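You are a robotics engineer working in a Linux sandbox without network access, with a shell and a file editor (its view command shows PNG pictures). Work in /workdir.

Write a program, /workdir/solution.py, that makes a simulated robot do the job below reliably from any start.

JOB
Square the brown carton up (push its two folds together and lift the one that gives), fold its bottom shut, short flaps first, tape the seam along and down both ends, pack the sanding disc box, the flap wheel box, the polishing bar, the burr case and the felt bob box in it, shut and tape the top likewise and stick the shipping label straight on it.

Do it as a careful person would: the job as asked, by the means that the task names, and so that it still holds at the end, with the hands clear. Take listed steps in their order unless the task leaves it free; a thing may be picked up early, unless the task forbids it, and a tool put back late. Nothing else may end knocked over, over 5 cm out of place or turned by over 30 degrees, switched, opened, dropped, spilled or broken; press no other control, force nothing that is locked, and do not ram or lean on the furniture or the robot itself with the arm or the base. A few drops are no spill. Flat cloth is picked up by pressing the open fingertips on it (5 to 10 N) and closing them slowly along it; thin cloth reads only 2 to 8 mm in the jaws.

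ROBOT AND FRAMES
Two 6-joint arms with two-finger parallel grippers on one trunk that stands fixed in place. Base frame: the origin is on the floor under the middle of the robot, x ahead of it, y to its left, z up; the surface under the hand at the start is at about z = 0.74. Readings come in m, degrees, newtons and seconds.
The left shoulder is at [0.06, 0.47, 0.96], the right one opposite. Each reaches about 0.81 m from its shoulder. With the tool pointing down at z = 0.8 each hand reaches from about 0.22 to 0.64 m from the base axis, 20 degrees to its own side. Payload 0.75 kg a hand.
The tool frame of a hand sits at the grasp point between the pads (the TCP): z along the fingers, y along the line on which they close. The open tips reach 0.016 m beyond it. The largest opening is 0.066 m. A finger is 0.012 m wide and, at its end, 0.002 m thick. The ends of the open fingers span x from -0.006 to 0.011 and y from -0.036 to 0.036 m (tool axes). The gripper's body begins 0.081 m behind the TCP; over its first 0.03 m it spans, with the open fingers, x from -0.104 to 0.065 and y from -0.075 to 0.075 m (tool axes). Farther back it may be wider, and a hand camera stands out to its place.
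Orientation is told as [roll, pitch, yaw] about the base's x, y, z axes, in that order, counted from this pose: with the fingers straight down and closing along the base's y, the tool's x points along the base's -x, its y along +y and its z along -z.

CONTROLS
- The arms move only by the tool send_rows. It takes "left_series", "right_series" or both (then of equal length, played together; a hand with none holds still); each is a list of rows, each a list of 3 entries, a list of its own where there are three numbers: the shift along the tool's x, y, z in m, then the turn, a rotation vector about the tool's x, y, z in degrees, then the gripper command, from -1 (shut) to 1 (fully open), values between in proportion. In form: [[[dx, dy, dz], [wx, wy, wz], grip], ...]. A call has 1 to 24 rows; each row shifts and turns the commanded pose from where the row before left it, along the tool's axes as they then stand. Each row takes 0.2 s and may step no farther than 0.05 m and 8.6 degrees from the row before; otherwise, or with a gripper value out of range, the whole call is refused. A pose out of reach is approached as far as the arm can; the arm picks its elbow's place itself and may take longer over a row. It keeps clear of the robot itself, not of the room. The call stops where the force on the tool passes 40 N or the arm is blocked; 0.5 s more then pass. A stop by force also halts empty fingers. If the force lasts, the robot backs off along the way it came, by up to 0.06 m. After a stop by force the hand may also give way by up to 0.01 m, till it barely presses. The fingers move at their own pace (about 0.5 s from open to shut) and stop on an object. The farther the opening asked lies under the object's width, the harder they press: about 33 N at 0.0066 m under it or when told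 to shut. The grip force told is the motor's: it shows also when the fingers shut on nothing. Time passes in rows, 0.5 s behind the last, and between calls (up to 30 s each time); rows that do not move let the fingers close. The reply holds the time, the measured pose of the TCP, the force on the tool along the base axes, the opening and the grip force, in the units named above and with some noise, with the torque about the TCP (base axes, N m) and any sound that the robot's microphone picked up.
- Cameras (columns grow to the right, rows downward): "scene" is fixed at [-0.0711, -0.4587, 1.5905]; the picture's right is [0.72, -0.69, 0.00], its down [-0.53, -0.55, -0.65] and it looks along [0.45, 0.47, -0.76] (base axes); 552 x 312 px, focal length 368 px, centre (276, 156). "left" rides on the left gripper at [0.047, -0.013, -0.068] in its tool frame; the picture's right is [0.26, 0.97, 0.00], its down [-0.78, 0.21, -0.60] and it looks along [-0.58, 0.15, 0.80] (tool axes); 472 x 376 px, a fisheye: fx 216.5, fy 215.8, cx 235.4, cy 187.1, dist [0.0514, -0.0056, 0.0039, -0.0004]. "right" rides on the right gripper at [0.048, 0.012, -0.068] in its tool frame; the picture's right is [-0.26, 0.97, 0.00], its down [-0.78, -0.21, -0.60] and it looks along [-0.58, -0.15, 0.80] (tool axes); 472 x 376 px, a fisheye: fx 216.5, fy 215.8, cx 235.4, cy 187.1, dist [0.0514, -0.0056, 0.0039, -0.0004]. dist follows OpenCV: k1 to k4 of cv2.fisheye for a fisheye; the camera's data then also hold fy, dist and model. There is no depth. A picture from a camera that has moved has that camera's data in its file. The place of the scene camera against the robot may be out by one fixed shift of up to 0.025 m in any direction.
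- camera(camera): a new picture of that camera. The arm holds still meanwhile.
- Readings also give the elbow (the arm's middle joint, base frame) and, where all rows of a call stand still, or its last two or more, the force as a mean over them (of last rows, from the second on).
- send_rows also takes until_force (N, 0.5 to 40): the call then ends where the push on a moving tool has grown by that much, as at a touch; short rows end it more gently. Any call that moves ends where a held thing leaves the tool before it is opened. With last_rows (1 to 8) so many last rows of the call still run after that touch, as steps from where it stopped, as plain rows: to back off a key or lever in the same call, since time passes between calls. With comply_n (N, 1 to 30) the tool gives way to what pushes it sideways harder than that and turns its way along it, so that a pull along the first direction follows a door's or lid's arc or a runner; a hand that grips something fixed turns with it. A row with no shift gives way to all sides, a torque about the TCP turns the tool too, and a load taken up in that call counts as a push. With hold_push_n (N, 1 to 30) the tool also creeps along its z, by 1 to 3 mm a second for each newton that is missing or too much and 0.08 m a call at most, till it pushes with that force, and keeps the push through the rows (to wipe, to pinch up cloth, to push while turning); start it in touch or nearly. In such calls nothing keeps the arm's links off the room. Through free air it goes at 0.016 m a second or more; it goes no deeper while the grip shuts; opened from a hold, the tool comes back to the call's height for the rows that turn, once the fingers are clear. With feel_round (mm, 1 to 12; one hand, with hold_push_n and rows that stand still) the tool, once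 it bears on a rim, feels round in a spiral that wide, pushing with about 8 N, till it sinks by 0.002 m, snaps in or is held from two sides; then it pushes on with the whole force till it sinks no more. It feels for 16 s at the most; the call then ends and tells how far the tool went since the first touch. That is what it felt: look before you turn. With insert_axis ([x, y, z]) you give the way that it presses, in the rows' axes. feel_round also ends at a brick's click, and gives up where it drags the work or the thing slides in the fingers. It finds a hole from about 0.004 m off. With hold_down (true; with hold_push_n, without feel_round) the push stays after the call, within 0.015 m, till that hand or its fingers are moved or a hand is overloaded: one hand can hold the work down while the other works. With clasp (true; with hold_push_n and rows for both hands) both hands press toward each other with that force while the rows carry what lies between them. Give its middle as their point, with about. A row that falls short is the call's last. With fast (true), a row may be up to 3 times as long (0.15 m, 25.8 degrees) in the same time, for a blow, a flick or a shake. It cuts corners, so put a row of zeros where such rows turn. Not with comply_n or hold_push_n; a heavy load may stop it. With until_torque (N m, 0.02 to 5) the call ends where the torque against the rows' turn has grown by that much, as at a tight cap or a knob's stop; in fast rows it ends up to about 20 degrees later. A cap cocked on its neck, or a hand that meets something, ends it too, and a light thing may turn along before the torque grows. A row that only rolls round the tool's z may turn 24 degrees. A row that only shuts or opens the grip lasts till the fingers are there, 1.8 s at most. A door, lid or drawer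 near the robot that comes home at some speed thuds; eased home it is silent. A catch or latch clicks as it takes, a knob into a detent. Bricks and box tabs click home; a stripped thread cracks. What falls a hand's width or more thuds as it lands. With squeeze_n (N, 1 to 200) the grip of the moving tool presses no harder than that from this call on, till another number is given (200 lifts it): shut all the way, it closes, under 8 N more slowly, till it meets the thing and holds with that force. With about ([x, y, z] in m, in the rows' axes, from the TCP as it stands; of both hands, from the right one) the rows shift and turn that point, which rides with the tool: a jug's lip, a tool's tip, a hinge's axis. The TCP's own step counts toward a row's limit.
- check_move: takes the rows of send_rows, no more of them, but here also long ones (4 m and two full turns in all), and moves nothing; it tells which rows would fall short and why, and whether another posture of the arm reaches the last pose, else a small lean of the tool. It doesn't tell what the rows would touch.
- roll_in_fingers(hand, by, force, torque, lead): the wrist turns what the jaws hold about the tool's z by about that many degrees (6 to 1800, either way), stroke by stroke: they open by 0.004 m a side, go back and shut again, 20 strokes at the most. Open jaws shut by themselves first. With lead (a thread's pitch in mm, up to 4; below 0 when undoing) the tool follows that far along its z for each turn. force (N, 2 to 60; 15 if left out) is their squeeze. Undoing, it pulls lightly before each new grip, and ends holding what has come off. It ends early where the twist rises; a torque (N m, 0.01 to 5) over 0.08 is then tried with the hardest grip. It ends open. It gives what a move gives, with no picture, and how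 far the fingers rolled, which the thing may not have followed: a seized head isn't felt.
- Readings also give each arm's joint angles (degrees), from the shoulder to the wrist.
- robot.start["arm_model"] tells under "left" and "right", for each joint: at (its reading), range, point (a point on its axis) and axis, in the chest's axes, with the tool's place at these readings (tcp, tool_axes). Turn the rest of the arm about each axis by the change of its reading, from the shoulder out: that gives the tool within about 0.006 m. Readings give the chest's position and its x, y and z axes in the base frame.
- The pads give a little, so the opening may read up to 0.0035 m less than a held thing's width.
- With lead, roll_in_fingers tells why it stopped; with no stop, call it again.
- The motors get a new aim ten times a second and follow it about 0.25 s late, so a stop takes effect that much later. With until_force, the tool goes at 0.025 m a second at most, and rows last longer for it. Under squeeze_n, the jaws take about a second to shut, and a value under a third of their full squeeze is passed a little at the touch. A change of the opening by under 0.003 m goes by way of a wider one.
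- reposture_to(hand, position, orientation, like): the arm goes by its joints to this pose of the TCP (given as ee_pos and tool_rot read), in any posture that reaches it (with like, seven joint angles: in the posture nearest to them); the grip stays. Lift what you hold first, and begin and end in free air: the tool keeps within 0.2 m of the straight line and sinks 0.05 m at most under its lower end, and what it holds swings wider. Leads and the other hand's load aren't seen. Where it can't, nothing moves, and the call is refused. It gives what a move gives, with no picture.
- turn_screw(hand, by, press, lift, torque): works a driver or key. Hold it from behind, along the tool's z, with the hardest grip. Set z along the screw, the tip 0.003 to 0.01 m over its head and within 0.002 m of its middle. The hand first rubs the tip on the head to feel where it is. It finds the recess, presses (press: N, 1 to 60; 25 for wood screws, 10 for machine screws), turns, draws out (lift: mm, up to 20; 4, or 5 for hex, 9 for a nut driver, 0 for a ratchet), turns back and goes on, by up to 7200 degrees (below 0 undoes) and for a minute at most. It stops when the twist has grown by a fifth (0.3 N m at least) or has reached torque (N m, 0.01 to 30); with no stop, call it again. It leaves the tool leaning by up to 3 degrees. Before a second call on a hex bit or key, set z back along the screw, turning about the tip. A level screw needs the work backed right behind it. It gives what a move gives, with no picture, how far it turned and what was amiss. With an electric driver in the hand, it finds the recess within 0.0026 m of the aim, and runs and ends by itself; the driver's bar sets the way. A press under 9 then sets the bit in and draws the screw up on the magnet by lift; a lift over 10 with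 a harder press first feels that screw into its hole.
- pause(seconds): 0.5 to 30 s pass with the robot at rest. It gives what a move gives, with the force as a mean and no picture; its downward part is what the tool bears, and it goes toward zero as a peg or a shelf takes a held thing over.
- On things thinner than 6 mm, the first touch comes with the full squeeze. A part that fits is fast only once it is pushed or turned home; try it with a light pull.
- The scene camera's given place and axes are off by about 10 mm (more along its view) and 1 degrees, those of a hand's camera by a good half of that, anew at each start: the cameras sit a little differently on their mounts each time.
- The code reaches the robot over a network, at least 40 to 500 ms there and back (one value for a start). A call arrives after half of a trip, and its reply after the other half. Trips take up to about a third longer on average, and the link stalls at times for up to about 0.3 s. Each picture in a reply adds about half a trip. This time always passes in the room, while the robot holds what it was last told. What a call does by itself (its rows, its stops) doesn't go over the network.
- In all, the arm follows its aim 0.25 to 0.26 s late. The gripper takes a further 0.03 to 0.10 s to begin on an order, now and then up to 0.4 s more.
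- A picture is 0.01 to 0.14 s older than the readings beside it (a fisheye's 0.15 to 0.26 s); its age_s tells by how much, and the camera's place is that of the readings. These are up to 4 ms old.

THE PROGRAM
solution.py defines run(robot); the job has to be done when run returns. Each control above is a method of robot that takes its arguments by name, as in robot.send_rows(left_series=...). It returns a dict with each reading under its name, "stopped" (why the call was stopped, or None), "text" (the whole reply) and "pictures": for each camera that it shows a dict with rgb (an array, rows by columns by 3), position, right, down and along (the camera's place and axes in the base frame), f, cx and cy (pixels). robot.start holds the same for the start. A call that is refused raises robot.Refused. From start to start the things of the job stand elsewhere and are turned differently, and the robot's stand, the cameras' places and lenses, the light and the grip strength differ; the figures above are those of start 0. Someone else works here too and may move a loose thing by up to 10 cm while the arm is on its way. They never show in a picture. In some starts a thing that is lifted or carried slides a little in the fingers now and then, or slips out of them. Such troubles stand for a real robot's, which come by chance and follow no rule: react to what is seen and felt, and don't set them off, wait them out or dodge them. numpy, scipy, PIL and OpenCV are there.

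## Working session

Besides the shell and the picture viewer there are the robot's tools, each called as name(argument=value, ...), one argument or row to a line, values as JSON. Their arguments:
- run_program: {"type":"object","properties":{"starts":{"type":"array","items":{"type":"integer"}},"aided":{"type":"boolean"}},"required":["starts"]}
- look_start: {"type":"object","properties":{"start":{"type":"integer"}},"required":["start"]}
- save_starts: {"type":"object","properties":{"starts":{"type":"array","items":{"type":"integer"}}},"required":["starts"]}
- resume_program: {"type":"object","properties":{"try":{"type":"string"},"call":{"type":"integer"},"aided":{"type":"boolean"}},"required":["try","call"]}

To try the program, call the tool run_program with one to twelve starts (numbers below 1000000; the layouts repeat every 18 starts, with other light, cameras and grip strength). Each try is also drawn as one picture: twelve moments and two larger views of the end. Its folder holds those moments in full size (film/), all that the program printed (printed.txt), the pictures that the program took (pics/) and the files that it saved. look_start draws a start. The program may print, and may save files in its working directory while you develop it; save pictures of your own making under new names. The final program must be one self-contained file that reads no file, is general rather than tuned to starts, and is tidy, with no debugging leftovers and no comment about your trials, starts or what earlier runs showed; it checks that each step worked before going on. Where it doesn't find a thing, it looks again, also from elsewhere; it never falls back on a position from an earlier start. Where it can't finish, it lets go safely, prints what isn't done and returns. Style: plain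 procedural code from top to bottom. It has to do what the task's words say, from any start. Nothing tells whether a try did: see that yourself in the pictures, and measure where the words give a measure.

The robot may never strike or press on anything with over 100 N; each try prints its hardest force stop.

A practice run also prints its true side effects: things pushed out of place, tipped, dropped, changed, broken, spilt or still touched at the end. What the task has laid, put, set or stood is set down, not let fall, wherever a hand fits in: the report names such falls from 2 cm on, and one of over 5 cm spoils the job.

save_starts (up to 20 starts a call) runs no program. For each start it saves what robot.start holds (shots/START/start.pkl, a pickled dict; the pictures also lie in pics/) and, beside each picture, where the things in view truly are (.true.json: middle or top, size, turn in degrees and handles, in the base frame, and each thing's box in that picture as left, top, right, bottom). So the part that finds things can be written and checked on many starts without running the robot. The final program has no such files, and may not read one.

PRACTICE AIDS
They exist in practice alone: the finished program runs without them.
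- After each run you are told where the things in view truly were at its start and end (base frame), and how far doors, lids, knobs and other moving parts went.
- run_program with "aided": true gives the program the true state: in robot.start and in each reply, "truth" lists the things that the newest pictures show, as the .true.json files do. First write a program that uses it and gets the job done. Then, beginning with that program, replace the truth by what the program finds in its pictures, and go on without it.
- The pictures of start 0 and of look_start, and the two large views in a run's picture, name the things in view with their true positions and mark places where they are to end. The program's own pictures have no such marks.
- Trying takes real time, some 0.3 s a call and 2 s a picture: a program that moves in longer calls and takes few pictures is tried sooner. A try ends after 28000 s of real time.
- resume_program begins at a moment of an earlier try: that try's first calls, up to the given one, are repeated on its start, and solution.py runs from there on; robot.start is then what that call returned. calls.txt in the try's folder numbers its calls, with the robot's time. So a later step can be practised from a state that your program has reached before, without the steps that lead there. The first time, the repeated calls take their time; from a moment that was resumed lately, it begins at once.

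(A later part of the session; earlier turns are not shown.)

```bash
cd /workdir; cat dev/lib1.py; echo ------; cat dev/lib2.py
```

```text
import math, pickle, time
import numpy as np, cv2
from scipy.spatial.transform import Rotation as Rot
np.set_printoptions(precision=4, suppress=True, linewidth=200)
DOWN = np.diag([-1.0, 1.0, -1.0])
SH = {'left': np.array([0.06, 0.47, 0.96]), 'right': np.array([0.06, -0.47, 0.96])}
EX, EY, UP = np.eye(3)
def V(*a): return np.array(a, float)
def unit(v): v = np.asarray(v, float); return v / np.linalg.norm(v)
def rot(axis, deg): return Rot.from_rotvec(unit(axis) * math.radians(deg)).as_matrix()
def dirn(az, el=0): return rot(UP, az) @ rot(EY, -el) @ EX
def frame(z, x=None, y=None):
    z = unit(z)
    if y is not None:
        y = unit(np.asarray(y, float) - z * np.dot(y, z)); x = np.cross(y, z)
    else:
        x = unit(np.asarray(x, float) - z * np.dot(x, z)); y = np.cross(z, x)
    return np.column_stack([x, y, z])
SIGN = {'left': V(-1, 1, 1, -1, 1, -1), 'right': np.ones(6)}
QLO = V(-170, -100, 20, -172, -102, -172); QHI = V(170, 68, 172, 172, 123, 172)
class S:
    dq = {'left': V(-0.34, -0.4, -0.11, -1.32, 1.37, -4.6), 'right': V(-0.65, -0.56, -0.67, 3.13, -0.32, -2.3)}
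    base = {'left': V(8.6, 1.8, -0.3) / 1e3, 'right': V(-2.1, -5.5, -7.7) / 1e3}
def fk0(h, q):
    A = rot(UP, q[0]); e = SH[h] + A @ rot(EY, q[1] + 11.23) @ UP * 0.3059; F = A @ rot(EY, q[1] + q[2]); w = e + F[:, 2] * 0.3
    R = F @ rot(UP, q[3]) @ rot(EY, q[4]) @ rot(UP, q[5]); return w + R[:, 2] * 0.1997, R
def fk(h, q):
    p, R = fk0(h, q + S.dq[h]); return p + S.base[h], R
def ik0(h, p, R):
    w = p - 0.1997 * R[:, 2] - SH[h]
    az = math.atan2(w[1], w[0]); d = np.linalg.norm(w); a, b = 0.3059, 0.3
    if d > a + b: return []
    bend = math.acos((d * d - a * a - b * b) / (2 * a * b))
    up = math.atan2(math.hypot(w[0], w[1]), w[2]) - math.atan2(b * math.sin(bend), a + b * math.cos(bend))
    F = rot(UP, math.degrees(az)) @ rot(EY, math.degrees(up + bend))
    e = Rot.from_matrix(F.T @ R).as_euler('ZYZ', degrees=True)
    arm = [math.degrees(az), math.degrees(up) - 11.23, math.degrees(bend) + 11.23]
    return [np.r_[arm, e], np.r_[arm, (V(e[0] + 180, -e[1], e[2] + 180) + 180) % 360 - 180]]
def ik(h, p, R, near=None, branch=None):
    near = S.q[h] if near is None else near
    qs = [q - S.dq[h] for q in ik0(h, V(*p) - S.base[h], R)]
    if not qs: raise RuntimeError('out of reach %s %s' % (h, p))
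    q = qs[branch] if branch is not None else min(qs, key=lambda q: np.abs((q - near + 180) % 360 - 180).sum())
    if (q < QLO).any() or (q > QHI).any(): raise RuntimeError('limit %s %s %s' % (h, p, q))
    return q
def read_q(h, r=None):
    r = r or S.last
    q = np.delete(r[h + '_joint angles'], 2) * SIGN[h]
    return q
def pose(h): return fk(h, read_q(h))
LAG = {'left': V(0.2, 0.85, 0.45, 0.1, 0.1, 0.1), 'right': V(0.2, 1.2, 0.55, 0.1, 0.1, 0.1)}
def slack(h, q):
    p, R = fk0(h, q); a = (p - 0.1 * R[:, 2] - SH[h]) @ dirn(q[0]); b = a - 0.3059 * math.sin(math.radians(q[1] + 11.23))
    x = {'left': [1.01, 0.51, -3.02, -1.08, 0.63, 0.17], 'right': [1.09, 0.42, -1.64, -1.74, 0.72, 0.35]}[h]
    return S.dir[h] * V(0.18, x[0] + 1.7 * (a - 0.4), x[1] + 0.5 * (b - 0.3), 0.12, 0.2, 0.08) + V(0, x[2] * a + x[4], x[3] * b + x[5], 0, 0, 0)
def init(robot):
    S.robot = robot; S.last = robot.start; S.log = []; S.truth = {}
    if 'left_ee_pos' not in S.last: S.last = robot.pause(seconds=0.5)
    S.q = {h: read_q(h) for h in SH}; S.u = dict(S.q); S.dir = {h: np.zeros(6) for h in SH}
    S.grip = {h: 1.0 if S.last[h + '_grip_width'] > 0.06 else -1.0 for h in SH}
    S.push = {h: np.zeros(3) for h in SH}
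    S.at = {h: np.zeros(3) for h in SH}; S.load = {h: np.zeros(4) for h in SH}; S.gun = {}
    if 'RESUME' in globals():
        for k, v in RESUME.items(): setattr(S, k, {h: np.array(a) for h, a in v.items()})
def rows_for(h, us):
    p, R = fk0(h, S.u[h]); out = []
    for q in us:
        n, N = fk0(h, q)
        out.append([(R.T @ (n - p)).tolist(), Rot.from_matrix(R.T @ N).as_rotvec(degrees=True).tolist(), float(S.grip[h])])
        p, R = n, N
    return out
def line(a, b, n):
    w = Rot.from_matrix(a[1].T @ b[1]).as_rotvec()
    return [(a[0] + (b[0] - a[0]) * t, a[1] @ Rot.from_rotvec(w * t).as_matrix()) for t in np.arange(1, n + 1) / n]
def nsteps(a, b, step, turn=8.0):
    return max(1, math.ceil(np.linalg.norm(b[0] - a[0]) / step), math.ceil(np.degrees(Rot.from_matrix(a[1].T @ b[1]).magnitude()) / turn))
STIFF = V(160, 140, 180, 45, 100, 15)
def lean1(h, q, F, at):
    if not F.any(): return np.zeros(6)
    P = np.array([p + R @ at for p, R in (fk0(h, q + d) for d in np.eye(7, 6) * 0.01)])
    return np.degrees((P[:6] - P[6]) / math.radians(0.01) @ F / STIFF)
def lean(h, q, F): return lean1(h, q, F, S.at[h]) + lean1(h, q, UP * S.load[h][3], S.load[h][:3])
def playq(paths, push={}, **kw):
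    us = {h: [S.u[h]] for h in paths}
    F0 = dict(S.push); S.push.update({h: V(*f) for h, f in push.items()})
    for k in range(max(len(p) for p in paths.values())):
        aim = {}
        for h, p in paths.items():
            S.dir[h] = np.clip(S.dir[h] + (p[k] - S.q[h]) / 0.15, -1, 1); S.q[h] = p[k]
            aim[h] = p[k] + slack(h, p[k]) + lean(h, p[k], F0[h] + (S.push[h] - F0[h]) * (k + 1) / len(p))
        n = max(nsteps(fk0(h, us[h][-1]), fk0(h, aim[h]), 0.049, 8.4) for h in paths)
        for h in paths: us[h] += list(np.linspace(us[h][-1], aim[h], n + 1)[1:])
    for i in range(1, len(next(iter(us.values()))), 24):
        args = {h + '_series': rows_for(h, p[i:i + 24]) for h, p in us.items()}
        S.last = r = S.robot.send_rows(**args, **kw)
        for h, p in us.items(): S.u[h] = p[i:i + 24][-1]
        S.log.append(('rows', {h: list(p[i - 1:i + 24]) for h, p in us.items()}, dict(r, state={k: {h: np.array(a).tolist() for h, a in getattr(S, k).items()} for k in ('q', 'u', 'dir', 'grip', 'push', 'at', 'load', 'gun')})))
        extra = [l for l in r['text'].split('\n') if not l.startswith(('t:', 'left_', 'right_', 'chest', 'left joints', 'right joints', 'stops so far'))]
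        if extra: print('   >>', r['t'], extra)
        if 'out of reach' in r['text']: raise RuntimeError('short')
        if r['stopped']:
            for h in SH: S.q[h] = S.u[h] = read_q(h); S.dir[h] = np.zeros(6); S.push[h] = np.zeros(3)
            return r
    return r
_out = open('out.txt', 'w')
_print = print
def print(*a, **k): _print(*a, file=_out, flush=True, **k)
def solve(h, poses):
    q = S.q[h]; out = []
    for p, R in poses:
        q = ik(h, p, R, q); out.append(q)
    return out
def play(paths, **kw): return playq({h: solve(h, p) for h, p in paths.items()}, **kw)
def cmd(h): return fk(h, S.q[h])
def move(step=0.03, turn=8.0, **kw):
    goals = {h: kw.pop(h) for h in SH if h in kw}
    goals = {h: (np.array(g[0], float) if g[0] is not None else cmd(h)[0], g[1] if g[1] is not None else cmd(h)[1]) for h, g in goals.items()}
    n = max(nsteps(cmd(h), g, step, turn) for h, g in goals.items())
    return play({h: line(cmd(h), g, n) for h, g in goals.items()}, **kw)
def shift(h, d, **kw): return move(**{h: (cmd(h)[0] + V(*d), None)}, **kw)
def jmove(step=0.045, **goals):
    goals = {h: g if len(g) == 6 else ik(h, g[0], g[1], branch=g[2] if len(g) > 2 else 0) for h, g in goals.items()}
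    n = 1
    for h, g in goals.items():
        P = [fk0(h, q) for q in np.linspace(S.q[h], g, 21)]
        n = max([n] + [nsteps(a, b, step / 20, 8 / 20) for a, b in zip(P, P[1:])] + [math.ceil(np.abs(g - S.q[h]).max() / 12)])
    return playq({h: np.linspace(S.q[h], g, n + 1)[1:] for h, g in goals.items()})
def grip(n=1, **kw):
    g = {h: kw.pop(h) for h in SH if h in kw}
    S.grip.update(g); return playq({h: [S.q[h]] * n for h in g}, **kw)
def show(h, tag=''):
    r = S.last; p, R = pose(h); c = cmd(h)
    print(tag, h[0], 't', r['t'], 'p', p, 'e', np.round((p - c[0]) * 1000, 1), 'r', np.round(Rot.from_matrix(R @ c[1].T).as_rotvec(degrees=True), 1), 'F', r.get(h + '_mean force', r[h + '_ft_force']), 'w', r[h + '_grip_width'], r[h + '_grasp_force'], 'q', np.round(read_q(h)).astype(int))
def snap(c, tag=''):
    r = S.robot.camera(camera=c); S.log.append((tag, c, r)); S.truth = {t['name']: t for t in r.get('truth', [])}; return r
def carton(tag=''):
    print(tag, ' '.join('%s=%.0f' % (''.join(w[0] for w in n.split()[2:]), t['now']) for n, t in sorted(S.truth.items()) if 'now' in t and abs(t['now']) > 1.5 and n[13:] not in ('back wall',)), [(t.get('centre', t.get('top')), t['yaw'], t.get('tilt')) for n, t in S.truth.items() if n in ('brown carton', 'brown carton inside')][:1])
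def dump(): pickle.dump(S.log, open('log.pkl', 'wb'))
def run(robot):
    init(robot)
    try: main()
    except Exception:
        import traceback; print(traceback.format_exc())
    dump()
def tip(p, R, x=0.0, y=0.0): return V(*p) - R @ V(x, y, 0.016), R
def T(): S.truth = {t['name']: t for t in S.last['truth']}; return S.truth
def brief(tag=''):
    r = S.last; T()
    print(r['t'], *['%s e%s F%s' % (h[0], np.round((pose(h)[0] - cmd(h)[0]) * 1000).astype(int), np.round(r[h + '_ft_force']).astype(int)) for h in SH], end=' ')
    carton(tag)
------
def sind(a): return math.sin(math.radians(a))
def cosd(a): return math.cos(math.radians(a))
def tbox():
    t = T(); S.seen = getattr(S, 'seen', {})
    if 'brown carton back wall' in t:
        w = t['brown carton back wall']; a = unit(w['axis']); d = V(*w['pivot']) - w['centre']; d = unit(d - a * (a @ d))
        u = rot(a, 0.91) @ d; n = np.cross(a, u); th = 180 - w['now']
        return V(*w['centre']) - 0.00175 * n - 0.075 * (cosd(th) * u + sind(th) * n), u, a, th
    w = t['brown carton']; u = dirn(w['yaw']); n = unit((V(*t['brown carton inside']['top']) - w['centre']) * [1, 1, 0])
    return V(*w['centre']) + 0.0767 * n, u, np.cross(u, n), 90
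def look():
    snap('scene'); S.last = S.robot.pause(seconds=0.5)
def wait(s):
    S.last = S.robot.pause(seconds=s)
    if S.last.get('heard'): print('   wait heard', S.last['t'], S.last['heard'])
def pick(h, poses):
    best = None; errs = []
    for b in (0, 1):
        try:
            q0 = q = ik(h, *poses[0], branch=b); Q = [q]
            for A, B in zip(poses, poses[1:]):
                for p, R in line(A, B, nsteps(A, B, 0.03)): q = ik(h, p, R, q); Q.append(q)
        except RuntimeError as e:
            errs.append(str(e)); continue
        if len(Q) > 1 and np.abs(np.diff(Q, axis=0)).max() > 90: errs.append('wrap'); continue
        cost = b
        if best is None or cost < best[0]: best = cost, q0, np.min(Q, 0), np.max(Q, 0)
    if best is None: raise RuntimeError(errs)
    if 'MOCK' in globals(): print('pick', h, S.q[h].round(), best[1].round(), best[2].round(), best[3].round())
    return best[1]
def grid(xs, ys, zs): return [(x, y, z) for x in xs for y in ys for z in zs]
HAND = np.array(grid([-4, 8], [-35, 0, 35], [16]) + grid([-20, 18], [-50, 50], [-25]) + grid([-35, 15], [-75, -25, 25, 75], [-77, -105])
                + grid([-104, -70], [-21, 21], [-83, -128]) + grid([60], [-28, 28], [-68, -90]) + grid([-35, 35], [-35, 35], [-140, -185, -230])) / 1000
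S.box = None
S.carried = {h: np.zeros((0, 3)) for h in SH}
def spin(axis, deg):
    c, s = np.cos(np.radians(deg)), np.sin(np.radians(deg)); R = np.zeros(np.shape(deg) + (3, 3)); i, j = (axis + 1) % 3, (axis + 2) % 3
    R[..., axis, axis], R[..., i, i], R[..., j, j], R[..., j, i], R[..., i, j] = 1, c, c, s, -s
    return R
def body(h, Q):
    Q = np.atleast_2d(Q) + S.dq[h]; A = spin(2, Q[:, 0]); F = A @ spin(1, Q[:, 1] + Q[:, 2])
    elbow = SH[h] + S.base[h] + 0.3059 * (A @ spin(1, Q[:, 1] + 11.23))[:, :, 2]; wrist = elbow + 0.3 * F[:, :, 2]
    R = F @ spin(2, Q[:, 3]) @ spin(1, Q[:, 4]) @ spin(2, Q[:, 5])
    hand = wrist[:, None] + (np.vstack([HAND, S.carried[h]]) + 0.1997 * UP) @ R.transpose(0, 2, 1)
    return np.concatenate([hand, np.linspace(wrist, elbow, 7, axis=1) - 0.03 * UP], axis=1)
def clearance(Q):
    B = {h: body(h, Q.get(h, S.q[h])) for h in SH}; P = np.concatenate([B[h] for h in Q], axis=1)
    d = [P[..., 2].min(1) - 0.82, np.maximum(0.63 - P[..., 0], P[..., 2] - 1.01).min(1), np.maximum(P[..., 0] - 0.2, P[..., 2] - 0.87).min(1)]
    a, b = B['left'], B['right']
    d.append(np.sqrt(((a * a).sum(2)[:, :, None] + (b * b).sum(2)[:, None] - 2 * a @ b.transpose(0, 2, 1)).min((1, 2))) - 0.04)
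    if S.box is not None: d += [(np.abs((B[h] - S.box[0]) @ S.box[1]) - S.box[2]).max(2).min(1) for h in Q]
    return np.stack(d, 1)
def travel(**goals):
    hs = list(goals); a, b = np.array([S.q[h] for h in hs]), np.array([goals[h] for h in hs])
    def lack(way):
        Q = np.concatenate([np.linspace(p, q, 12) for p, q in zip([a] + way, way + [b])])
        c = clearance({h: Q[:, i] for i, h in enumerate(hs)})
        gone = np.r_[0, np.abs(np.diff(Q, axis=0)).max((1, 2)).cumsum()][:, None] * 0.0007
        return max(0, (np.minimum(0.02, np.minimum(c[0] + gone, c[-1] + gone[-1] - gone) - 0.004) - c).max())
    rng = np.random.default_rng(0); best = lack([]), []
    for k in range(600):
        if best[0] == 0: break
        ts = [rng.uniform(0.2, 0.8)] if k % 2 else [rng.uniform(0, 0.3), rng.uniform(0.7, 1)]
        way = [np.clip(a + (b - a) * t + (rng.normal(size=a.shape) * [12, 10, 14, 8, 10, 5] - [0, 22, 0, 0, 0, 0]) * min(1.6, 0.4 + k / 100), [-120, -60, 30, -170, -100, -170], QHI) for t in ts]
        best = min(best, (lack(way), way), key=lambda w: w[0])
    if 'MOCK' in globals() or best[0] > 0: print('travel', len(best[1]), k, round(best[0], 3))
    paths = {h: [] for h in hs}
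    for p, q in zip([a] + best[1], best[1] + [b]):
        n = max(jsteps(h, p[i], q[i]) for i, h in enumerate(hs))
        for i, h in enumerate(hs): paths[h] += list(np.linspace(p[i], q[i], n + 1)[1:])
    return playq(paths)
def jsteps(h, p, q, step=0.045):
    P = [fk0(h, k) for k in np.linspace(p, q, 11)]
    return max([nsteps(a, b, step / 10, 8 / 10) for a, b in zip(P, P[1:])] + [math.ceil(np.abs(q - p).max() / 12)])
def approach(*stages): return travel(**{h: pick(h, [s[h] for s in stages if h in s]) for h in stages[0]})
SIDE = {'left': -1, 'right': 1}
def turn90(c, u, ext0, to, way=1, lift=0.0):
    """ext0: (lo, hi) extents along v and UP about c."""
    v = np.cross(UP, u)
    def hands(c, psi, gap):
        out = {}
        for h, s in SIDE.items():
            lean_ = rot(-u, psi) @ UP
            R = frame(-s * u * cosd(42) - lean_ * sind(42), x=-lean_)
            out[h] = tip(c + s * u * (0.1135 + gap), R, -0.0035)
        return out
    S.grip.update(left=0.6, right=0.6); S.box = c, np.column_stack([u, v, UP]), V(0.114, max(np.abs(ext0[0])), ext0[1][1])
    approach(hands(c + UP * 0.10, -45 * way, 0.035), hands(c, -45 * way, 0), hands(c + UP * 0.07, 0, 0), hands(c + UP * 0.04, 45 * way, 0))
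    move(**hands(c, -45 * way, 0.02)); 
    move(**hands(c, -45 * way, 0.0), step=0.005)
    move(**hands(c, -45 * way, -0.002), step=0.001, push={h: -s * u * 4 for h, s in SIDE.items()}); brief('clasp')
    corners = np.array([v * a + UP * b for a in ext0[0] for b in ext0[1]])
    path = []
    for k in np.linspace(0, 1, 16):
        low = (corners @ rot(-u, 90 * way * k).T)[:, 2].min()
        p = c + (to - c) * k; p[2] = c[2] + ext0[1][0] - low + 0.012
        path.append(hands(p, (90 * k - 45) * way, -0.002))
    play({h: [p[h] for p in path[:8]] for h in SH}); brief('half'); snap('scene')
    play({h: [p[h] for p in path[8:]] for h in SH}); brief('turned'); print(tbox())
    p = p - UP * 0.013
    move(**hands(p, 45 * way, -0.002), step=0.004); brief('down')
    move(**hands(p, 45 * way, 0.005), step=0.002, push={h: 0 * u for h in SH})
    move(**hands(p + UP * 0.01, 45 * way, 0.035), step=0.01); brief('free'); print(tbox())
def azim(d): return math.degrees(math.atan2(d[1], d[0]))
def slide(c, yaw, to, yaw1, top):
    def hands(c, yaw, gap):
        out = {}; u = dirn(yaw)
        for h, s in SIDE.items():
            lean_ = rot(-u, -25 if s > 0 else 0) @ UP
            out[h] = tip(c + s * u * (0.1135 + gap), frame(-s * u * cosd(55) - lean_ * sind(55), x=-lean_), -0.0035)
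        return out
    S.grip.update(left=0.6, right=0.6); S.box = c, rot(UP, yaw), V(0.114, 0.079, top)
    approach(hands(c + UP * 0.05, yaw, 0.035), hands(c, yaw, 0), hands(to, yaw1, 0))
    move(**hands(c, yaw, 0.02)); move(**hands(c, yaw, 0.0), step=0.005)
    move(**hands(c, yaw, -0.002), step=0.001, push={h: -s * dirn(yaw) * 4 for h, s in SIDE.items()})
    path = [hands(c + (to - c) * k + UP * 0.008, yaw + (yaw1 - yaw) * k, -0.002) for k in np.linspace(0, 1, 10)]
    play({h: [p[h] for p in path] for h in SH}, push={h: -s * dirn(yaw1) * 4 for h, s in SIDE.items()})
    move(**hands(to, yaw1, -0.002), step=0.004)
    move(**hands(to, yaw1, 0.005), step=0.002, push={h: np.zeros(3) for h in SH})
    move(**hands(to + UP * 0.06, yaw1, 0.04), step=0.015); brief('slid'); S.box = to, rot(UP, yaw1), V(0.114, 0.079, top)
GRASP = V(-0.192, 0.0335, -0.006), frame(V(0, 0, -1), x=EX)
def held(p, G): return V(*p) + G @ S.gun.get('p', GRASP[0]), G @ S.gun.get('R', GRASP[1])
def gun_axes(s, lead): x = -UP * cosd(lead) - s * sind(lead); z = np.cross(UP, s); return np.column_stack([x, np.cross(z, x), z])
def lookat(h, target, frm):
    z = unit(V(*target) - frm); R = frame(z, x=-UP) @ rot(EY, 36)
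    return V(*frm) - R @ V(0.047, 0, -0.068), R
def gunt(tag='', use=False):
    g = T().get('red tape gun'); p, R = pose('right')
    if 'MOCK' in globals(): c, d = V(0.043, -0.017, 0.032), V(0.093 * cosd(47), -0.017, 0.093 * sind(47))
    elif not g: return
    else: c = R.T @ (g['centre'] - p); d = R.T @ (V(*g['centre']) - g['handles'][0])
    tilt = math.degrees(math.atan2(d[2], d[0])); M = frame(V(sind(tilt), 0, -cosd(tilt)), y=-EY); t = V(-0.143, 0.0505, 0) - M @ c
    if use: S.gun = dict(p=t, R=M); S.at['right'] = -M.T @ t; S.load['right'] = np.r_[M.T @ (V(-0.12, 0.05, 0) - t), 4.5]
    if 'MOCK' not in globals(): print(S.last['t'], tag, 'tilt %.1f swing %.1f' % (tilt, math.degrees(math.asin(unit(d)[1])) + 10.4), t.round(3), S.last['right_grip_width'], 'e', np.round((p - cmd('right')[0]) * 1000), 'F', S.last['right_ft_force'])
```

```bash
cd /workdir; for f in e6 e7 e8 e18 e19; do echo "--- $f"; cat dev/$f.py; done
```

```text
--- e6
def main():
    c = {t['name']: t for t in S.robot.start['truth']}['brown carton']
    u = dirn(c['yaw']); v = np.cross(UP, u); o = V(*c['centre'][:2], 0.742) - 0.11 * u
    def L(a, z, t): R = frame(u * math.sin(math.radians(t)) - UP * math.cos(math.radians(t)), x=v); return tip(o + a * u + z * UP, R)
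    def Rr(a, z, t, finger=1):
        R = frame(-u * math.sin(math.radians(t)) - UP * math.cos(math.radians(t)), x=-v); return tip(o + a * u + z * UP, R, 0, -0.033 * finger)
    S.grip['left'] = -1
    jmove(left=L(-0.012, 0.09, 28), right=Rr(0.382, 0.09, 15))
    move(left=L(-0.012, 0.012, 28), right=Rr(0.382, 0.012, 15))
    move(left=L(-0.012, 0.0, 28), right=Rr(0.382, 0.003, 15), step=0.003); brief()
    move(right=Rr(0.358, 0.003, 15), step=0.004); brief()
    move(left=L(-0.012, 0.0, 28), right=Rr(0.356, 0.003, 15), step=0.0005, push={'left': 14 * u, 'right': -14 * u}); brief()
    def arc(a, r=0.15): return 0.22 + r * math.cos(math.radians(a)), r * math.sin(math.radians(a))
    for a, f, t in [(4, 14, 15), (7, 14, 15), (12, 10, 15), (20, 6, 15), (35, 3, 15), (60, 2, 15)]:
        x, z = arc(a)
        move(left=L(-0.012, 0.0, 28), right=Rr(x - 0.012, z - 0.002, t), step=0.002 + a / 5000, push={'left': f * u, 'right': -f * u}); brief(a)
    snap('scene'); snap('right')
    if T()['brown carton back wall']['now'] > 160: return
    move(left=L(-0.012, 0.006, 34), step=0.003); brief()
    s = 0.10
    for a, tl, dz in [(65, 38, 0.003), (85, 46, 0.006), (98, 50, 0.01)]:
        x, z = arc(a)
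        move(left=L(s, 0.008, tl), right=Rr(x + s, z - dz, 15), step=0.012); brief(a)
    move(right=Rr(x + s, z - 0.016, 10), step=0.003); brief()
    snap('scene')
    move(left=L(s - 0.09, 0.04, 50)); brief()
    move(left=L(-0.12, 0.14, 40)); brief()
    x0 = x + s - 0.065 - arc(98)[0]
    for a in [110, 120, 110, 98, 110, 130, 120, 110, 98, 120, 140, 130, 120, 110, 98]:
        x, z = arc(a)
        move(right=Rr(x + x0, z - 0.003, 0, -1), step=0.012, push={'right': 0 * u}); brief(a)
        if a == 140: snap('scene')
    shift('right', [0, 0, 0.03], step=0.005); brief()
    S.last = S.robot.pause(seconds=3); brief()
    snap('scene')
--- e7
def main():
    snap('scene')
    def free():
        shift('right', [0, -0.01, 0.03], step=0.01); brief('lifted')
        shift('right', [0, -0.01, 0.02], step=0.005); brief('lifted')
        shift('right', [0, -0.01, 0.03], step=0.005); brief('lifted')
        S.last = S.robot.pause(seconds=3); brief()
    S.last = S.robot.pause(seconds=20); brief()
    free()
    snap('scene')
--- e8
def main():
    look(); c, u, a, th = tbox(); print(c, u, a, th)
    shift('right', [0, -0.1, 0.02])
    u = unit(u * [1, 1, 0])
    turn90(c, u, [(-0.124, 0.124), (-0.0785, 0.0785)], V(0.37, 0.03, 0))
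    look(); c, u, a, th = tbox(); u = unit(u * [1, 1, 0]); v = np.cross(UP, u)
    def hands(b, el, r=0.047, off=0.0035):
        out = {}
        for h, s in SIDE.items():
            R = frame(-s * u * cosd(el) - UP * sind(el), x=-UP)
            out[h] = tip(c + UP * (0.044 + r * cosd(b) + off * sind(b)) + s * u * (0.11 - r * sind(b) + off * cosd(b)), R, -0.0035 if b < el else 0.0085)
        return out
    move(**hands(-35, 30))
    def go(*bs):
        path = [hands(b, min(55, 30 + max(b, 0) * 0.3)) for b in bs]
        play({h: [p[h] for p in path] for h in SH}); brief(bs[-1])
    go(*range(-30, 46, 5)); go(*range(50, 91, 5)); go(95, 100, 105); go(110, 115, 120); go(125, 130, 135)
    snap('scene'); snap('right')
    go(*range(130, 39, -10)); look(); brief()
    go(*range(50, 136, 5)); wait(10); go(*range(130, 39, -10))
    go(*range(50, 136, 5)); wait(20); go(*range(130, 39, -10))
    snap('scene'); snap('right'); snap('left')
--- e18
def main():
    look(); c, u, a, th = tbox(); u = unit(u * [1, 1, 0]); v = np.cross(UP, u); print(c, azim(u))
    def flap(s, b, r, off=0.0025): return c + UP * (0.0485 + r * cosd(b) + off * sind(b)) + s * v * (0.075 - r * sind(b) + off * cosd(b))
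    def wedge(z, a=0.004): return tip(c + 0.027 * v + a * u + UP * z, frame(-UP, x=-v), 0.0025)
    def near(b): return tip(flap(-1, b, 0.058), frame((v * cosd(35) - u * sind(35)) * cosd(40) - UP * sind(40), x=-UP), -0.0035 if b < 40 else 0.0085)
    def far(b): return tip(flap(1, b, 0.056), rot(u, b / 6 - 25) @ frame(u * cosd(40) - UP * sind(40), x=-UP), 0.0085)
    def more(tag): brief(tag); print('     ', *[(S.u[h] - read_q(h)).round(1) for h in SH])
    move(**{h: (cmd(h)[0] + s * u * 0.07 + UP * 0.03, None) for h, s in SIDE.items()})
    S.grip.update(left=1, right=-1); S.box = c, np.column_stack([u, v, UP]), V(0.114, 0.079, 0.124)
    approach(dict(left=wedge(0.09, -0.16), right=near(-25)), dict(left=wedge(0.075)), dict(left=wedge(0.035), right=near(90)))
    move(left=wedge(0.075)); move(left=wedge(0.065), step=0.02); more(65)
    for z in (0.055, 0.045, 0.036): move(left=wedge(z), step=0.005); more(z)
    snap('right'); snap('left')
    for bs in [range(-20, 1, 5), range(5, 16, 5), range(20, 31, 5), range(35, 46, 5), range(50, 66, 5), range(70, 91, 5)]:
        play({'right': [near(b) for b in bs]}, push={'right': 2 * (v * cosd(bs[-1]) - UP * sind(bs[-1]))}); more(bs[-1])
    move(right=near(90), push={'right': -6 * UP}); snap('scene')
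    move(left=wedge(0.08), step=0.02); move(left=wedge(0.15, -0.1), step=0.02); more('out'); S.grip['left'] = -1
    jmove(left=pick('left', [(far(-30)[0] + UP * 0.05, far(-30)[1]), far(-30), far(90)])); move(left=far(-30))
    for bs in [range(-20, 1, 5), range(5, 16, 5), range(20, 31, 5), range(35, 61, 5), range(65, 91, 5)]:
        play({'left': [far(b) for b in bs]}, push={'left': -2 * (v * cosd(bs[-1]) + UP * sind(bs[-1]))}); more(bs[-1])
    snap('scene')
--- e19
def main():
    look(); c, u, a, th = tbox(); u = unit(u * [1, 1, 0]); v = np.cross(UP, u); print(c, azim(u))
    def flap(s, b, r, off=0.0025): return c + UP * (0.0485 + r * cosd(b) + off * sind(b)) + s * v * (0.075 - r * sind(b) + off * cosd(b))
    def wedge(z, a=0.0): return tip(c + 0.027 * v + a * u + UP * z, frame(-UP, x=-v), 0.0025)
    def near(b): return tip(flap(-1, b, 0.046), frame(v * cosd(48) - UP * sind(48), y=-UP), 0.0025, -0.034)
    def far(b): return tip(flap(1, b, 0.056), rot(u, b / 6 - 25) @ frame(u * cosd(40) - UP * sind(40), x=-UP), 0.0085)
    def spread(b): return {h: tip(flap(-s, b, 0.058, -0.003), rot(u, s * (b + 20) * 0.3) @ frame(-s * u * cosd(60) - UP * sind(60), x=-UP), 0.0085) for h, s in SIDE.items()}
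    def more(tag): brief(tag); print('      ', *[(S.u[h] - read_q(h)).round(1) for h in SH])
    move(**{h: (cmd(h)[0] + s * u * 0.07 + UP * 0.03, None) for h, s in SIDE.items()})
    S.grip.update(left=-1, right=-1); S.box = c, np.column_stack([u, v, UP]), V(0.114, 0.079, 0.124)
    up = {h: (p + UP * 0.04, R) for h, (p, R) in spread(15).items()}
    approach(up, spread(15), spread(-80)); move(**spread(15))
    for bs in (range(10, -21, -5), range(-25, -51, -5), range(-55, -81, -5)):
        play({h: [spread(b)[h] for b in bs] for h in SH}, push={h: -4 * (s * v * cosd(bs[-1]) - UP * sind(bs[-1])) for h, s in SIDE.items()}); more(bs[-1])
    snap('scene')
    play({h: [spread(b)[h] for b in range(-70, 16, 10)] for h in SH}, push={h: 0 * u for h in SH}); more('rest'); move(**up)
    look(); c, u, a, th = tbox(); u = unit(u * [1, 1, 0]); v = np.cross(UP, u); print(c, azim(u))
    S.grip.update(left=1, right=1); S.box = c, np.column_stack([u, v, UP]), V(0.114, 0.13, 0.124)
    approach(dict(left=wedge(0.09, -0.16), right=near(-60)), dict(left=wedge(0.075)), dict(left=wedge(0.035), right=near(90)))
    move(left=wedge(0.075)); move(left=wedge(0.034), step=0.006); more('wedge')
    for bs in [range(-55, 1, 5), range(5, 16, 5), range(20, 31, 5), range(35, 46, 5), range(50, 66, 5), range(70, 91, 5)]:
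        play({'right': [near(b) for b in bs]}, push={'right': 5 * (v * cosd(bs[-1]) - UP * sind(bs[-1]))}); more(bs[-1])
    move(right=near(90), push={'right': -7 * UP}); snap('scene')
    move(left=wedge(0.08), step=0.02); move(left=wedge(0.15, -0.1), step=0.02); more('out'); S.grip['left'] = -1
    jmove(left=pick('left', [(far(-60)[0] + UP * 0.03 - 0.13 * u, far(-60)[1]), far(-60), far(90)])); move(left=far(-60))
    for bs in [range(-55, 1, 5), range(5, 16, 5), range(20, 31, 5), range(35, 61, 5), range(65, 91, 5)]:
        play({'left': [far(b) for b in bs], 'right': [near(90)] * len(bs)}, push={'left': -5 * (v * cosd(bs[-1]) + UP * sind(bs[-1])), 'right': 4 * v * cosd(bs[-1]) - 7 * UP}); more(bs[-1])
    snap('scene')
```

```bash
cd /workdir; for f in e14 e17 e20 e21 ds t3 t5; do echo "--- $f"; cat dev/$f.py; done
```

```text
--- e14
def boxnow(c0=None, yaw=None):
    look(); c, u, a, th = tbox()
    if 'MOCK' in globals() and yaw: c, u = c0, dirn(yaw)
    u = unit(u * [1, 1, 0]); print(c, azim(u), th); return c, u, np.cross(UP, u)
def fails(name, least): return 'MOCK' not in globals() and T()['brown carton ' + name]['now'] < least
def long_flaps(c, u, v):
    def flap(s, b, r, off=0.0025): return c + UP * (0.0485 + r * cosd(b) + off * sind(b)) + s * v * (0.075 - r * sind(b) + off * cosd(b))
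    def along(s, el, roll): return rot(u, -roll) @ frame(-s * u * cosd(el) - UP * sind(el), x=-UP)
    def near(b, up=0.0):
        low = c[2] + 0.040
        p = flap(-1, b, 0.053) + 0.066 * u; roll = math.degrees(math.asin(min(1, (p[2] - low) / 0.066)))
        if b < 36:
            roll = np.interp(b, [0, 35], [35, 54]); p = flap(-1, b, 0.075) + 0.066 * u
            p -= (p[2] - low - 0.066 * sind(roll)) / cosd(roll) * (v * sind(roll) + UP * cosd(roll))
        return tip(p + UP * up, along(1, 50, roll), 0.0085, 0.033)
    def held_down(roll, y): return tip(flap(-1, 90, 0.05) + 0.066 * u, along(1, 50, roll), 0.0085, y)
    def short(back, out=0.0): return tip(c - (0.072 + 0.7 * back) * u + (0.0785 + out) * v + UP * (0.037 + back), along(-1, 58, 0), 0.0085, 0.0165)
    def far(b): return tip(flap(1, b, 0.056) - 0.0 * u, along(-1, 40, 25 - b / 6), 0.0085)
    def hold(b): return tip(flap(-1, b, 0.045) + 0.01 * u, along(1, 50, -15), 0.0085)
    wait(4); move(right=hold(-10), push={'right': 0 * v}, step=0.02)
    S.grip.update(left=-1, right=-1)
    move(left=(cmd('left')[0] + v * 0.04, None), right=hold(10))
    play({'right': [hold(b) for b in range(20, 91, 10)]}); move(right=hold(90), push={'right': -12 * UP}); brief()
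    move(left=far(-30)); brief()
    for bs in [range(-20, 31, 5), range(35, 61, 5), range(65, 91, 5)]:
        play({'left': [far(b) for b in bs]}, push={'left': -6 * (v * cosd(bs[-1]) + UP * sind(bs[-1])), 'right': 4 * v * cosd(bs[-1]) - 12 * UP}); brief(bs[-1])
    wait(8); snap('scene')
    move(**{h: (cmd(h)[0] + UP * 0.07 - s * v * 0.03, None) for h, s in SIDE.items()}, step=0.01, push={h: np.zeros(3) for h in SH}); brief()
def main():
    c, u, v = boxnow(); C = V(0.345, -0.008, c[2]), -28
    long_flaps(c, u, v)
    c, u, v = boxnow()
    slide(c, azim(u), *C, 0.11)
    c, u, v = boxnow(*C)
    S.grip.update(left=1, right=1)
    R = frame(u * sind(40) - UP * cosd(40), x=-u)
    roller = V(0.514, -0.2655, 0.770); G = np.eye(3)
    approach(dict(left=tip(c - 0.07 * u + UP * 0.15, R, 0.0085), right=held(roller + UP * 0.1, G)), dict(right=held(roller, G)))
    move(left=tip(c - 0.07 * u + UP * 0.052, R, 0.0085), step=0.007, push={'left': -8 * UP}); brief('hold')
    if 'MOCK' not in globals() and T()['brown carton back bottom flap']['now'] < 80: return
    move(right=held(roller, G), step=0.015); grip(right=-1, n=3, squeeze_n=16); look(); gunt()
    move(right=held(roller + UP * 0.1 + EX * 0.025, G), step=0.01); gunt()
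    move(right=held(roller + UP * 0.19 + EX * 0.06, G), step=0.01); gunt(); grip(right=-1, n=3, squeeze_n=200); gunt(use=True)
    def at(a, z, lead): return held(c + u * a + UP * z - 0.005 * v, gun_axes(-u, lead))
    move(right=(V(0.38, -0.2, 1.05), None))
    move(right=at(0.16, 0.02, 0)); gunt(use=True)
    move(right=at(0.135, 0.0, -6), step=0.01); gunt()
    move(right=at(0.1255, 0.0, -6), step=0.002, push={'right': -3 * u}); gunt(); brief()
    move(right=at(0.1255, 0.048, -3), step=0.005); gunt()
    play({'right': [at(0.1135 + 0.012 * cosd(k), 0.050 + 0.012 * sind(k), -3 + k * 10 / 90) for k in range(15, 91, 15)]}, push={'right': -4 * UP}); gunt()
    move(right=at(0.04, 0.062, 7), step=0.006); gunt(); brief(); snap('left'); snap('scene')
    move(left=(cmd('left')[0] + UP * 0.02, None), step=0.004, push={'left': 0 * u}); brief('left up')
    move(left=(cmd('left')[0] + UP * 0.02 - u * 0.06, None))
    jmove(left=pick('left', [lookat('left', c - u * 0.11 + UP * 0.02, c - u * 0.2 + v * 0.2 + UP * 0.06)])); brief(); snap('left')
    move(right=at(-0.11, 0.062, 40), step=0.006); gunt(); brief(); snap('left'); snap('scene')
    play({'right': [at(-0.1135 - 0.012 * sind(k), 0.050 + 0.012 * cosd(k), 40 + k * 12 / 90) for k in range(15, 91, 15)]}, push={'right': 2 * u}); gunt(); brief()
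    move(right=at(-0.1255, -0.01, 52), step=0.005); gunt(); brief(); snap('left')
    for k in (1, 2, 3, 4):
        move(right=at(-0.1255 - 0.003 * k, -0.01 - 0.002 * k, 52 - 8 * k), step=0.01); gunt(); brief(); snap('left')
--- e17
def main():
    c, u = V(0.3421, -0.0119, 0.864), dirn(-28); v = np.cross(UP, u)
    S.gun['p'] = S.gun['p'] + V(0.0025, 0, 0)
    def at(a, z, lead): return held(c + u * a + UP * z - 0.002 * v, gun_axes(-u, lead))
    def go(a, z, lead, fu, fz, step=0.005):
        move(right=at(a, z, lead), step=step, push={'right': fu * u + fz * UP})
        p, R = fk('right', S.q['right'] + lean1('right', S.q['right'], S.push['right'], S.at['right'])); d = p + R @ S.at['right'] - c
        print(S.last['t'], 'aim', np.round(V(d @ u, d @ v, d[2]) * 1000))
    move(left=(None, None), push={'left': -12 * UP})
    go(0.1255, 0.01, -6, -3, 0); go(0.1255, 0.012, -6, -7.5, 0, 0.0005); go(0.1255, 0.03, -6, -7.5, 0); go(0.1255, 0.046, -6, -7.5, 0)
    go(0.11, 0.054, -6, -4, 0); go(0.092, 0.062, -6, 0, 0); go(0.090, 0.062, -6, 0, -7, 0.0005)
    for a in (0.08, 0.07, 0.06, 0.05, 0.04): go(a, 0.062, -6 + (0.09 - a) * 200, 0, -7)
    brief()
    move(left=(cmd('left')[0] + UP * 0.02, None), step=0.004, push={'left': 0 * u}); brief('left up')
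    move(left=(cmd('left')[0] + UP * 0.02 - u * 0.06, None))
    def side(a, out, up): return tip(c + a * u + (0.055 + out) * v + UP * (0.05 + up), frame(-v * cosd(35) - UP * sind(35), x=-UP), 0.0085)
    jmove(left=pick('left', [side(-0.1, 0.06, 0.04)])); move(left=side(-0.03, 0.0, 0.02)); move(left=side(-0.03, 0, 0), step=0.005, push={'left': -12 * UP}); brief()
    for a in np.linspace(0.02, -0.105, 6): go(a, 0.062, 4 + (0.04 - a) * 280, 0, -7)
    go(-0.118, 0.05, 50, 0, -3.5); go(-0.128, 0.036, 55, 0, 0); brief()
    go(-0.1255, 0.035, 58, 4, 0, 0.001); go(-0.1255, 0.034, 58, 8, 0, 0.0005); brief(); go(-0.1255, 0.02, 58, 8, 0); go(-0.1255, 0.0, 58, 8, 0); go(-0.1255, -0.01, 58, 8, 0); brief(); snap('scene')
    go(-0.1255, -0.012, 55, 0, 0, 0.0005)
    go(-0.18, -0.0, 35, 0, 0, 0.01); move(right=at(-0.18, 0.09, 5), left=side(-0.03, 0.08, 0.05), push={'left': 0 * u}); snap('scene'); gunt()
    jmove(left=pick('left', [lookat('left', c - u * 0.11 + UP * 0.02, c - u * 0.21 + v * 0.16 + UP * 0.09)])); brief(); snap('left')
    jmove(left=pick('left', [(c + u * 0.13 + v * 0.07 + UP * 0.1, frame(V(0.4, -0.4, -0.6), x=V(1, 0.3, 0)))])); snap('left')
--- e20
def lab(tag):
    t = T().get('shipping label'); r = S.last
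    print(r['t'], tag, t and (t['centre'], t['yaw'], t['tilt'], t['foot_top_z'], t['size']), 'tip', pose('left')[0] + 0.016 * pose('left')[1][:, 2], r['left_grip_width'], r['left_ft_force'], r['left_ft_torque'])
def main():
    look(); c, u, a, th = tbox(); u = unit(u * [1, 1, 0]); v = np.cross(UP, u); print(c, azim(u))
    S.box = c, np.column_stack([u, v, UP]), V(0.114, 0.079, 0.052)
    e = V(0.428, 0.395, 0.815); d = EX
    def pinch(p, d, el): return tip(p, frame(d * cosd(el) - UP * sind(el), y=UP), 0.0025)
    S.grip['left'] = -0.2
    approach(dict(left=pinch(e - 0.03 * d, d, 20)), dict(left=pinch(e + UP * 0.15, d, 20)), dict(left=pinch(c - 0.031 * u + 0.04 * v + UP * 0.055, u, 25)))
    roller = V(0.514, -0.2655, 0.770); G = np.eye(3); S.gun = {}
    move(right=(V(0.3, -0.1, 1.15), None)); move(right=held(roller + UP * 0.22 + EX * 0.05, G))
    move(right=held(roller + UP * 0.15 + EX * 0.06, G), step=0.01); grip(right=-1, n=2, squeeze_n=12)
    play({'right': [held(roller + UP * 0.192 * sind(k) + EX * 0.192 * (1 - cosd(k)), G) for k in range(45, -1, -3)]}); print(T().get('red tape gun'))
    S.load['right'] = np.zeros(4); S.at['right'] = np.zeros(3)
    grip(right=1, n=3, squeeze_n=200); move(right=held(roller + UP * 0.2, G)); look(); print(T().get('red tape gun'))
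    snap('left'); move(left=pinch(e + 0.014 * d, d, 20), step=0.008); lab('in'); snap('left')
    grip(left=-1, n=3); lab('shut'); snap('left')
    move(left=pinch(e + 0.0 * d + UP * 0.01, d, 20), step=0.004); lab('pull')
    move(left=pinch(e - 0.02 * d + UP * 0.03, d, 20), step=0.005); lab('pull'); snap('scene')
    move(left=pinch(e - 0.05 * d + UP * 0.08, d, 20), step=0.01); lab('pull'); snap('left')
    move(left=pinch(e - 0.05 * d + UP * 0.2, d, 20)); move(left=pinch(c - 0.031 * u + 0.04 * v + UP * 0.14, u, 25)); lab('over')
    jmove(right=pick('right', [lookat('right', c + UP * 0.08, c - 0.16 * v + UP * 0.12 + 0.02 * u)])); snap('right'); snap('scene')
    for z in (0.11, 0.09, 0.075, 0.06):
        move(left=pinch(c - 0.031 * u + 0.04 * v + UP * z, u, 25), step=0.005); lab(z); snap('right')
--- e21
def lab(tag):
    t = T().get('shipping label'); r = S.last
    print(r['t'], tag, t and (t['centre'], t['yaw'], t['tilt'], t['foot_top_z']), np.round((pose('right')[0] - cmd('right')[0]) * 1000), r['right_ft_force'], (S.u['right'] - read_q('right')).round(1), tbox()[0])
def main():
    look(); c, u, a, th = tbox(); u = unit(u * [1, 1, 0]); v = np.cross(UP, u); print(c, azim(u))
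    def pinch(a, z, el): return tip(c + a * u + 0.04 * v + UP * z, frame(u * cosd(el) - UP * sind(el), y=UP), 0.0025)
    def press(a, z): return tip(c + a * u + 0.04 * v + UP * z, frame(unit(v - 0.3 * u) * cosd(55) - UP * sind(55), x=-UP), 0.0085)
    S.grip["right"] = -1
    jmove(right=pick('right', [press(0.025, 0.1)])); move(right=press(0.025, 0.052), step=0.007); move(right=press(0.025, 0.05), push={'right': -5 * UP}); lab('pressed')
    move(right=press(0.0, 0.05), step=0.005); lab('wiped')
    S.grip['left'] = -0.7; move(left=pinch(-0.031, 0.063, 25), step=0.001); lab('open')
    move(left=pinch(-0.06, 0.063, 25), step=0.004); lab('back'); S.grip['left'] = 1
    move(left=pinch(-0.12, 0.13, 35)); lab('away'); snap('left')
    move(right=press(-0.04, 0.05), step=0.005); lab('wiped'); snap('left')
    move(right=press(0.04, 0.05), step=0.005); lab('wiped')
    move(right=press(0.04, 0.12), push={'right': 0 * u}); lab('up'); snap('left'); S.grip['right'] = 1
    move(right=press(0.05, 0.16)); snap('right')
--- ds
import os
os.environ['OMP_NUM_THREADS']=os.environ['OPENBLAS_NUM_THREADS']='1'
if os.path.exists('/workdir/view/a.png'): os.remove('/workdir/view/a.png')
import glob,pickle,json,cv2,numpy as np,sys,time
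np.set_printoptions(precision=3,suppress=True,linewidth=200)
def load(d):
    L=pickle.load(open(d+'/log.pkl','rb')); T={}
    for name,st,r in L: T.update({t['name']:t for t in r.get('truth',[])})
    out=[(c,r) for name,st,r in L for c in r['pictures']]
    F=sorted(glob.glob(d+'/pics/*.png'),key=lambda f:int(f.split('/')[-1].split('_')[0]))[-len(out):]
    for (c,r),f in zip(out,F):
        assert f.endswith(c+'.png'); r['pictures'][c]['rgb']=cv2.imread(f)[...,::-1].copy(); r['file']=f
    return L,out,T
def lib(*parts):
    G={}
    for p in parts: exec(compile(open('/workdir/src/%s.py'%p).read(),'/workdir/src/%s.py'%p,'exec'),G)
    return G
class Replay:
    def __init__(s,start,P): s.start=start; s.P=list(P)
    def camera(s,camera):
        c,r=s.P.pop(0); assert c==camera; return r
def flat_truth(T):
    a=np.array(T['brown carton back wall']['centre']); c=np.array(T['brown carton left wall']['centre'])
    u=(a-c)[:2]; u/=np.linalg.norm(u); return np.r_[(a[:2]-.075*u+c[:2]+.11*u)/2,np.degrees(np.arctan2(u[1],u[0]))]
PAL=np.array([(0,0,0),(150,110,80),(120,120,120),(255,255,255),(60,120,170),(0,140,255),(0,255,255),(0,0,255),(0,200,0),(255,0,0)],'u1')
def sheet(ims,cols,f='/workdir/view/a.png'):
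    ims=ims+[ims[0]*0]*(-len(ims)%cols); cv2.imwrite(f,np.vstack([np.hstack(ims[i:i+cols]) for i in range(0,len(ims),cols)]))
import functools; print=functools.partial(print,flush=True)
--- t3
from ds import *
globals().update(lib('a_motion','b_vision'))
def one(s):
    t0=time.time()
    L,P,T=load('../runs/043_start%d'%s); P=P[3:]
    begin(Replay(pickle.load(open('../shots/%d/start.pkl'%s,'rb')),P))
    for h in HANDS: set_up_camera(h)
    V=[take_view(c) for c,r in P]; g=flat_truth(T)
    pr=[evidence(CARTON,v,vec(.42,.03,.75),.4) for v in V[:2]]
    x0,_=best_figures(lambda x:-support(flat_slab(x),pr),vec(.4,.03,-90),vec(.25,-.15,-140),vec(.6,.2,-40),25)
    out=[];ims=[]
    for v in V:
        pr=[evidence(CARTON,v,vec(*x0[:2],.75),.3)]
        x,_=best_figures(lambda x:-support(flat_slab(x),pr),x0,x0-[.06,.06,14],x0+[.06,.06,14],12)
        pose=lambda x: shifted(x[0],x[1],TABLE+x[3])@turned(vec(x[4],x[5],0))@placed(0,0,x[2],-TABLE)
        shape=lambda x: moved(pose(x),FLAT)
        x=np.r_[x,0,0,0]; x=fit_edges(CARTON,shape,x,x,vec(.03,.03,6,.02,4,4),[v],(16,10,6,3,2,2))
        m=match_edges(CARTON,shape(x),v,2); e=edge_errors(shape(x),[m]); a=agreement(CARTON,shape(x),[v])
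        out.append(dict(h=v.hand,q=v.q,P=points_on(flat_carton(g),m.which,m.local),px=m.pixels,n=m.normals,e=e,a=a,pose=placed(*g,0)@inverse(pose(x))@v.pose,which=m.which,local=m.local))
        im=np.clip(v.rgb[...,::-1],0,255).astype('u1').copy()
        for p,r in zip(m.pixels,e): cv2.circle(im,tuple(np.round(p).astype(int).tolist()),1,(0,255,0) if abs(r)<.7 else (0,0,255),-1)
        ims.append(im[::-1,::-1])
    if s==3: sheet(ims[::4],4)
    print(s,x0-g,'rms',np.percentile([np.median(np.abs(o['e']))*1.48 for o in out],[10,50,90]),'agree',np.sort([o['a'][0] for o in out])[[0,1,2,20]],'n',np.sort([len(o['e']) for o in out])[[0,5,20]],round(time.time()-t0))
    return dict(views=out,mount=S.mount,lens=S.lens,g=g)
from multiprocessing import Pool
pickle.dump(Pool(2).map(one,range(12)),open('cal.pkl','wb'))
--- t5
from ds import *
globals().update(lib('a_motion','b_vision'))
np.set_printoptions(precision=2)
D=pickle.load(open('cal.pkl','rb'))
def fit(d,base,pick=None):
    V=[v for i,v in enumerate(d['views']) if v['a'][0]>.8 and (pick is None or i in pick)]; S.lens=d['lens']; S.mount=d['mount']
    one=np.r_[1,.5,.5,3,3,3,[base]*3,[.007]*3,[.5]*3]; sp=np.r_[one,one,.05,.05,10,.3]
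    def err(x,per=False):
        E=dict(left=x[:15],right=x[15:30]); T=placed(*(d['g']+x[30:33]),0)@inverse(placed(*d['g'],0))
        o=[((project(SimpleNamespace(hand=v['h'],pose=eye(v['h'],v['q'],E[v['h']])),apply(T,v['P']))-v['px'])*v['n']).sum(1)+x[33] for v in V]
        return o if per else np.concatenate(o)
    x=0*sp
    for tol in(8,2,.6,.6): x=improve(err,x,0*sp,sp,tol)
    return x,np.sqrt(np.minimum(err(x)**2,2).mean()),V,err(x,True)
if __name__=='__main__':
  A=[]
  for d in D:
    for b in(0,.02):
        x,e,V,E=fit(d,b); k=np.r_[[1]*6,[1000]*6,[1]*3]
        print('%.3f'%e,(x[:15]*k)[:12].round(1),(x[15:30]*k)[:12].round(1),x[30:]*[1e3,1e3,1,1])
    for v,e in zip(V,E):
        P=apply(inverse(placed(*d['g'])),v['P']); c=apply(inverse(placed(*d['g'])),v['pose'][:3,3])
        for p,w,r in zip(P,v['which'],e):
            ax=0 if abs(p[0])>.18 else 1
            A.append((w,ax,np.sign(p[ax]),c[ax]*np.sign(p[ax])>abs(p[ax]),r-x[33]))
  A=np.array(A)
  for k in np.unique(A[:,:4],axis=0):
    m=(A[:,:4]==k).all(1)
    if m.sum()>300: print(k,m.sum(),np.percentile(A[m,4],[16,50,84]))
```

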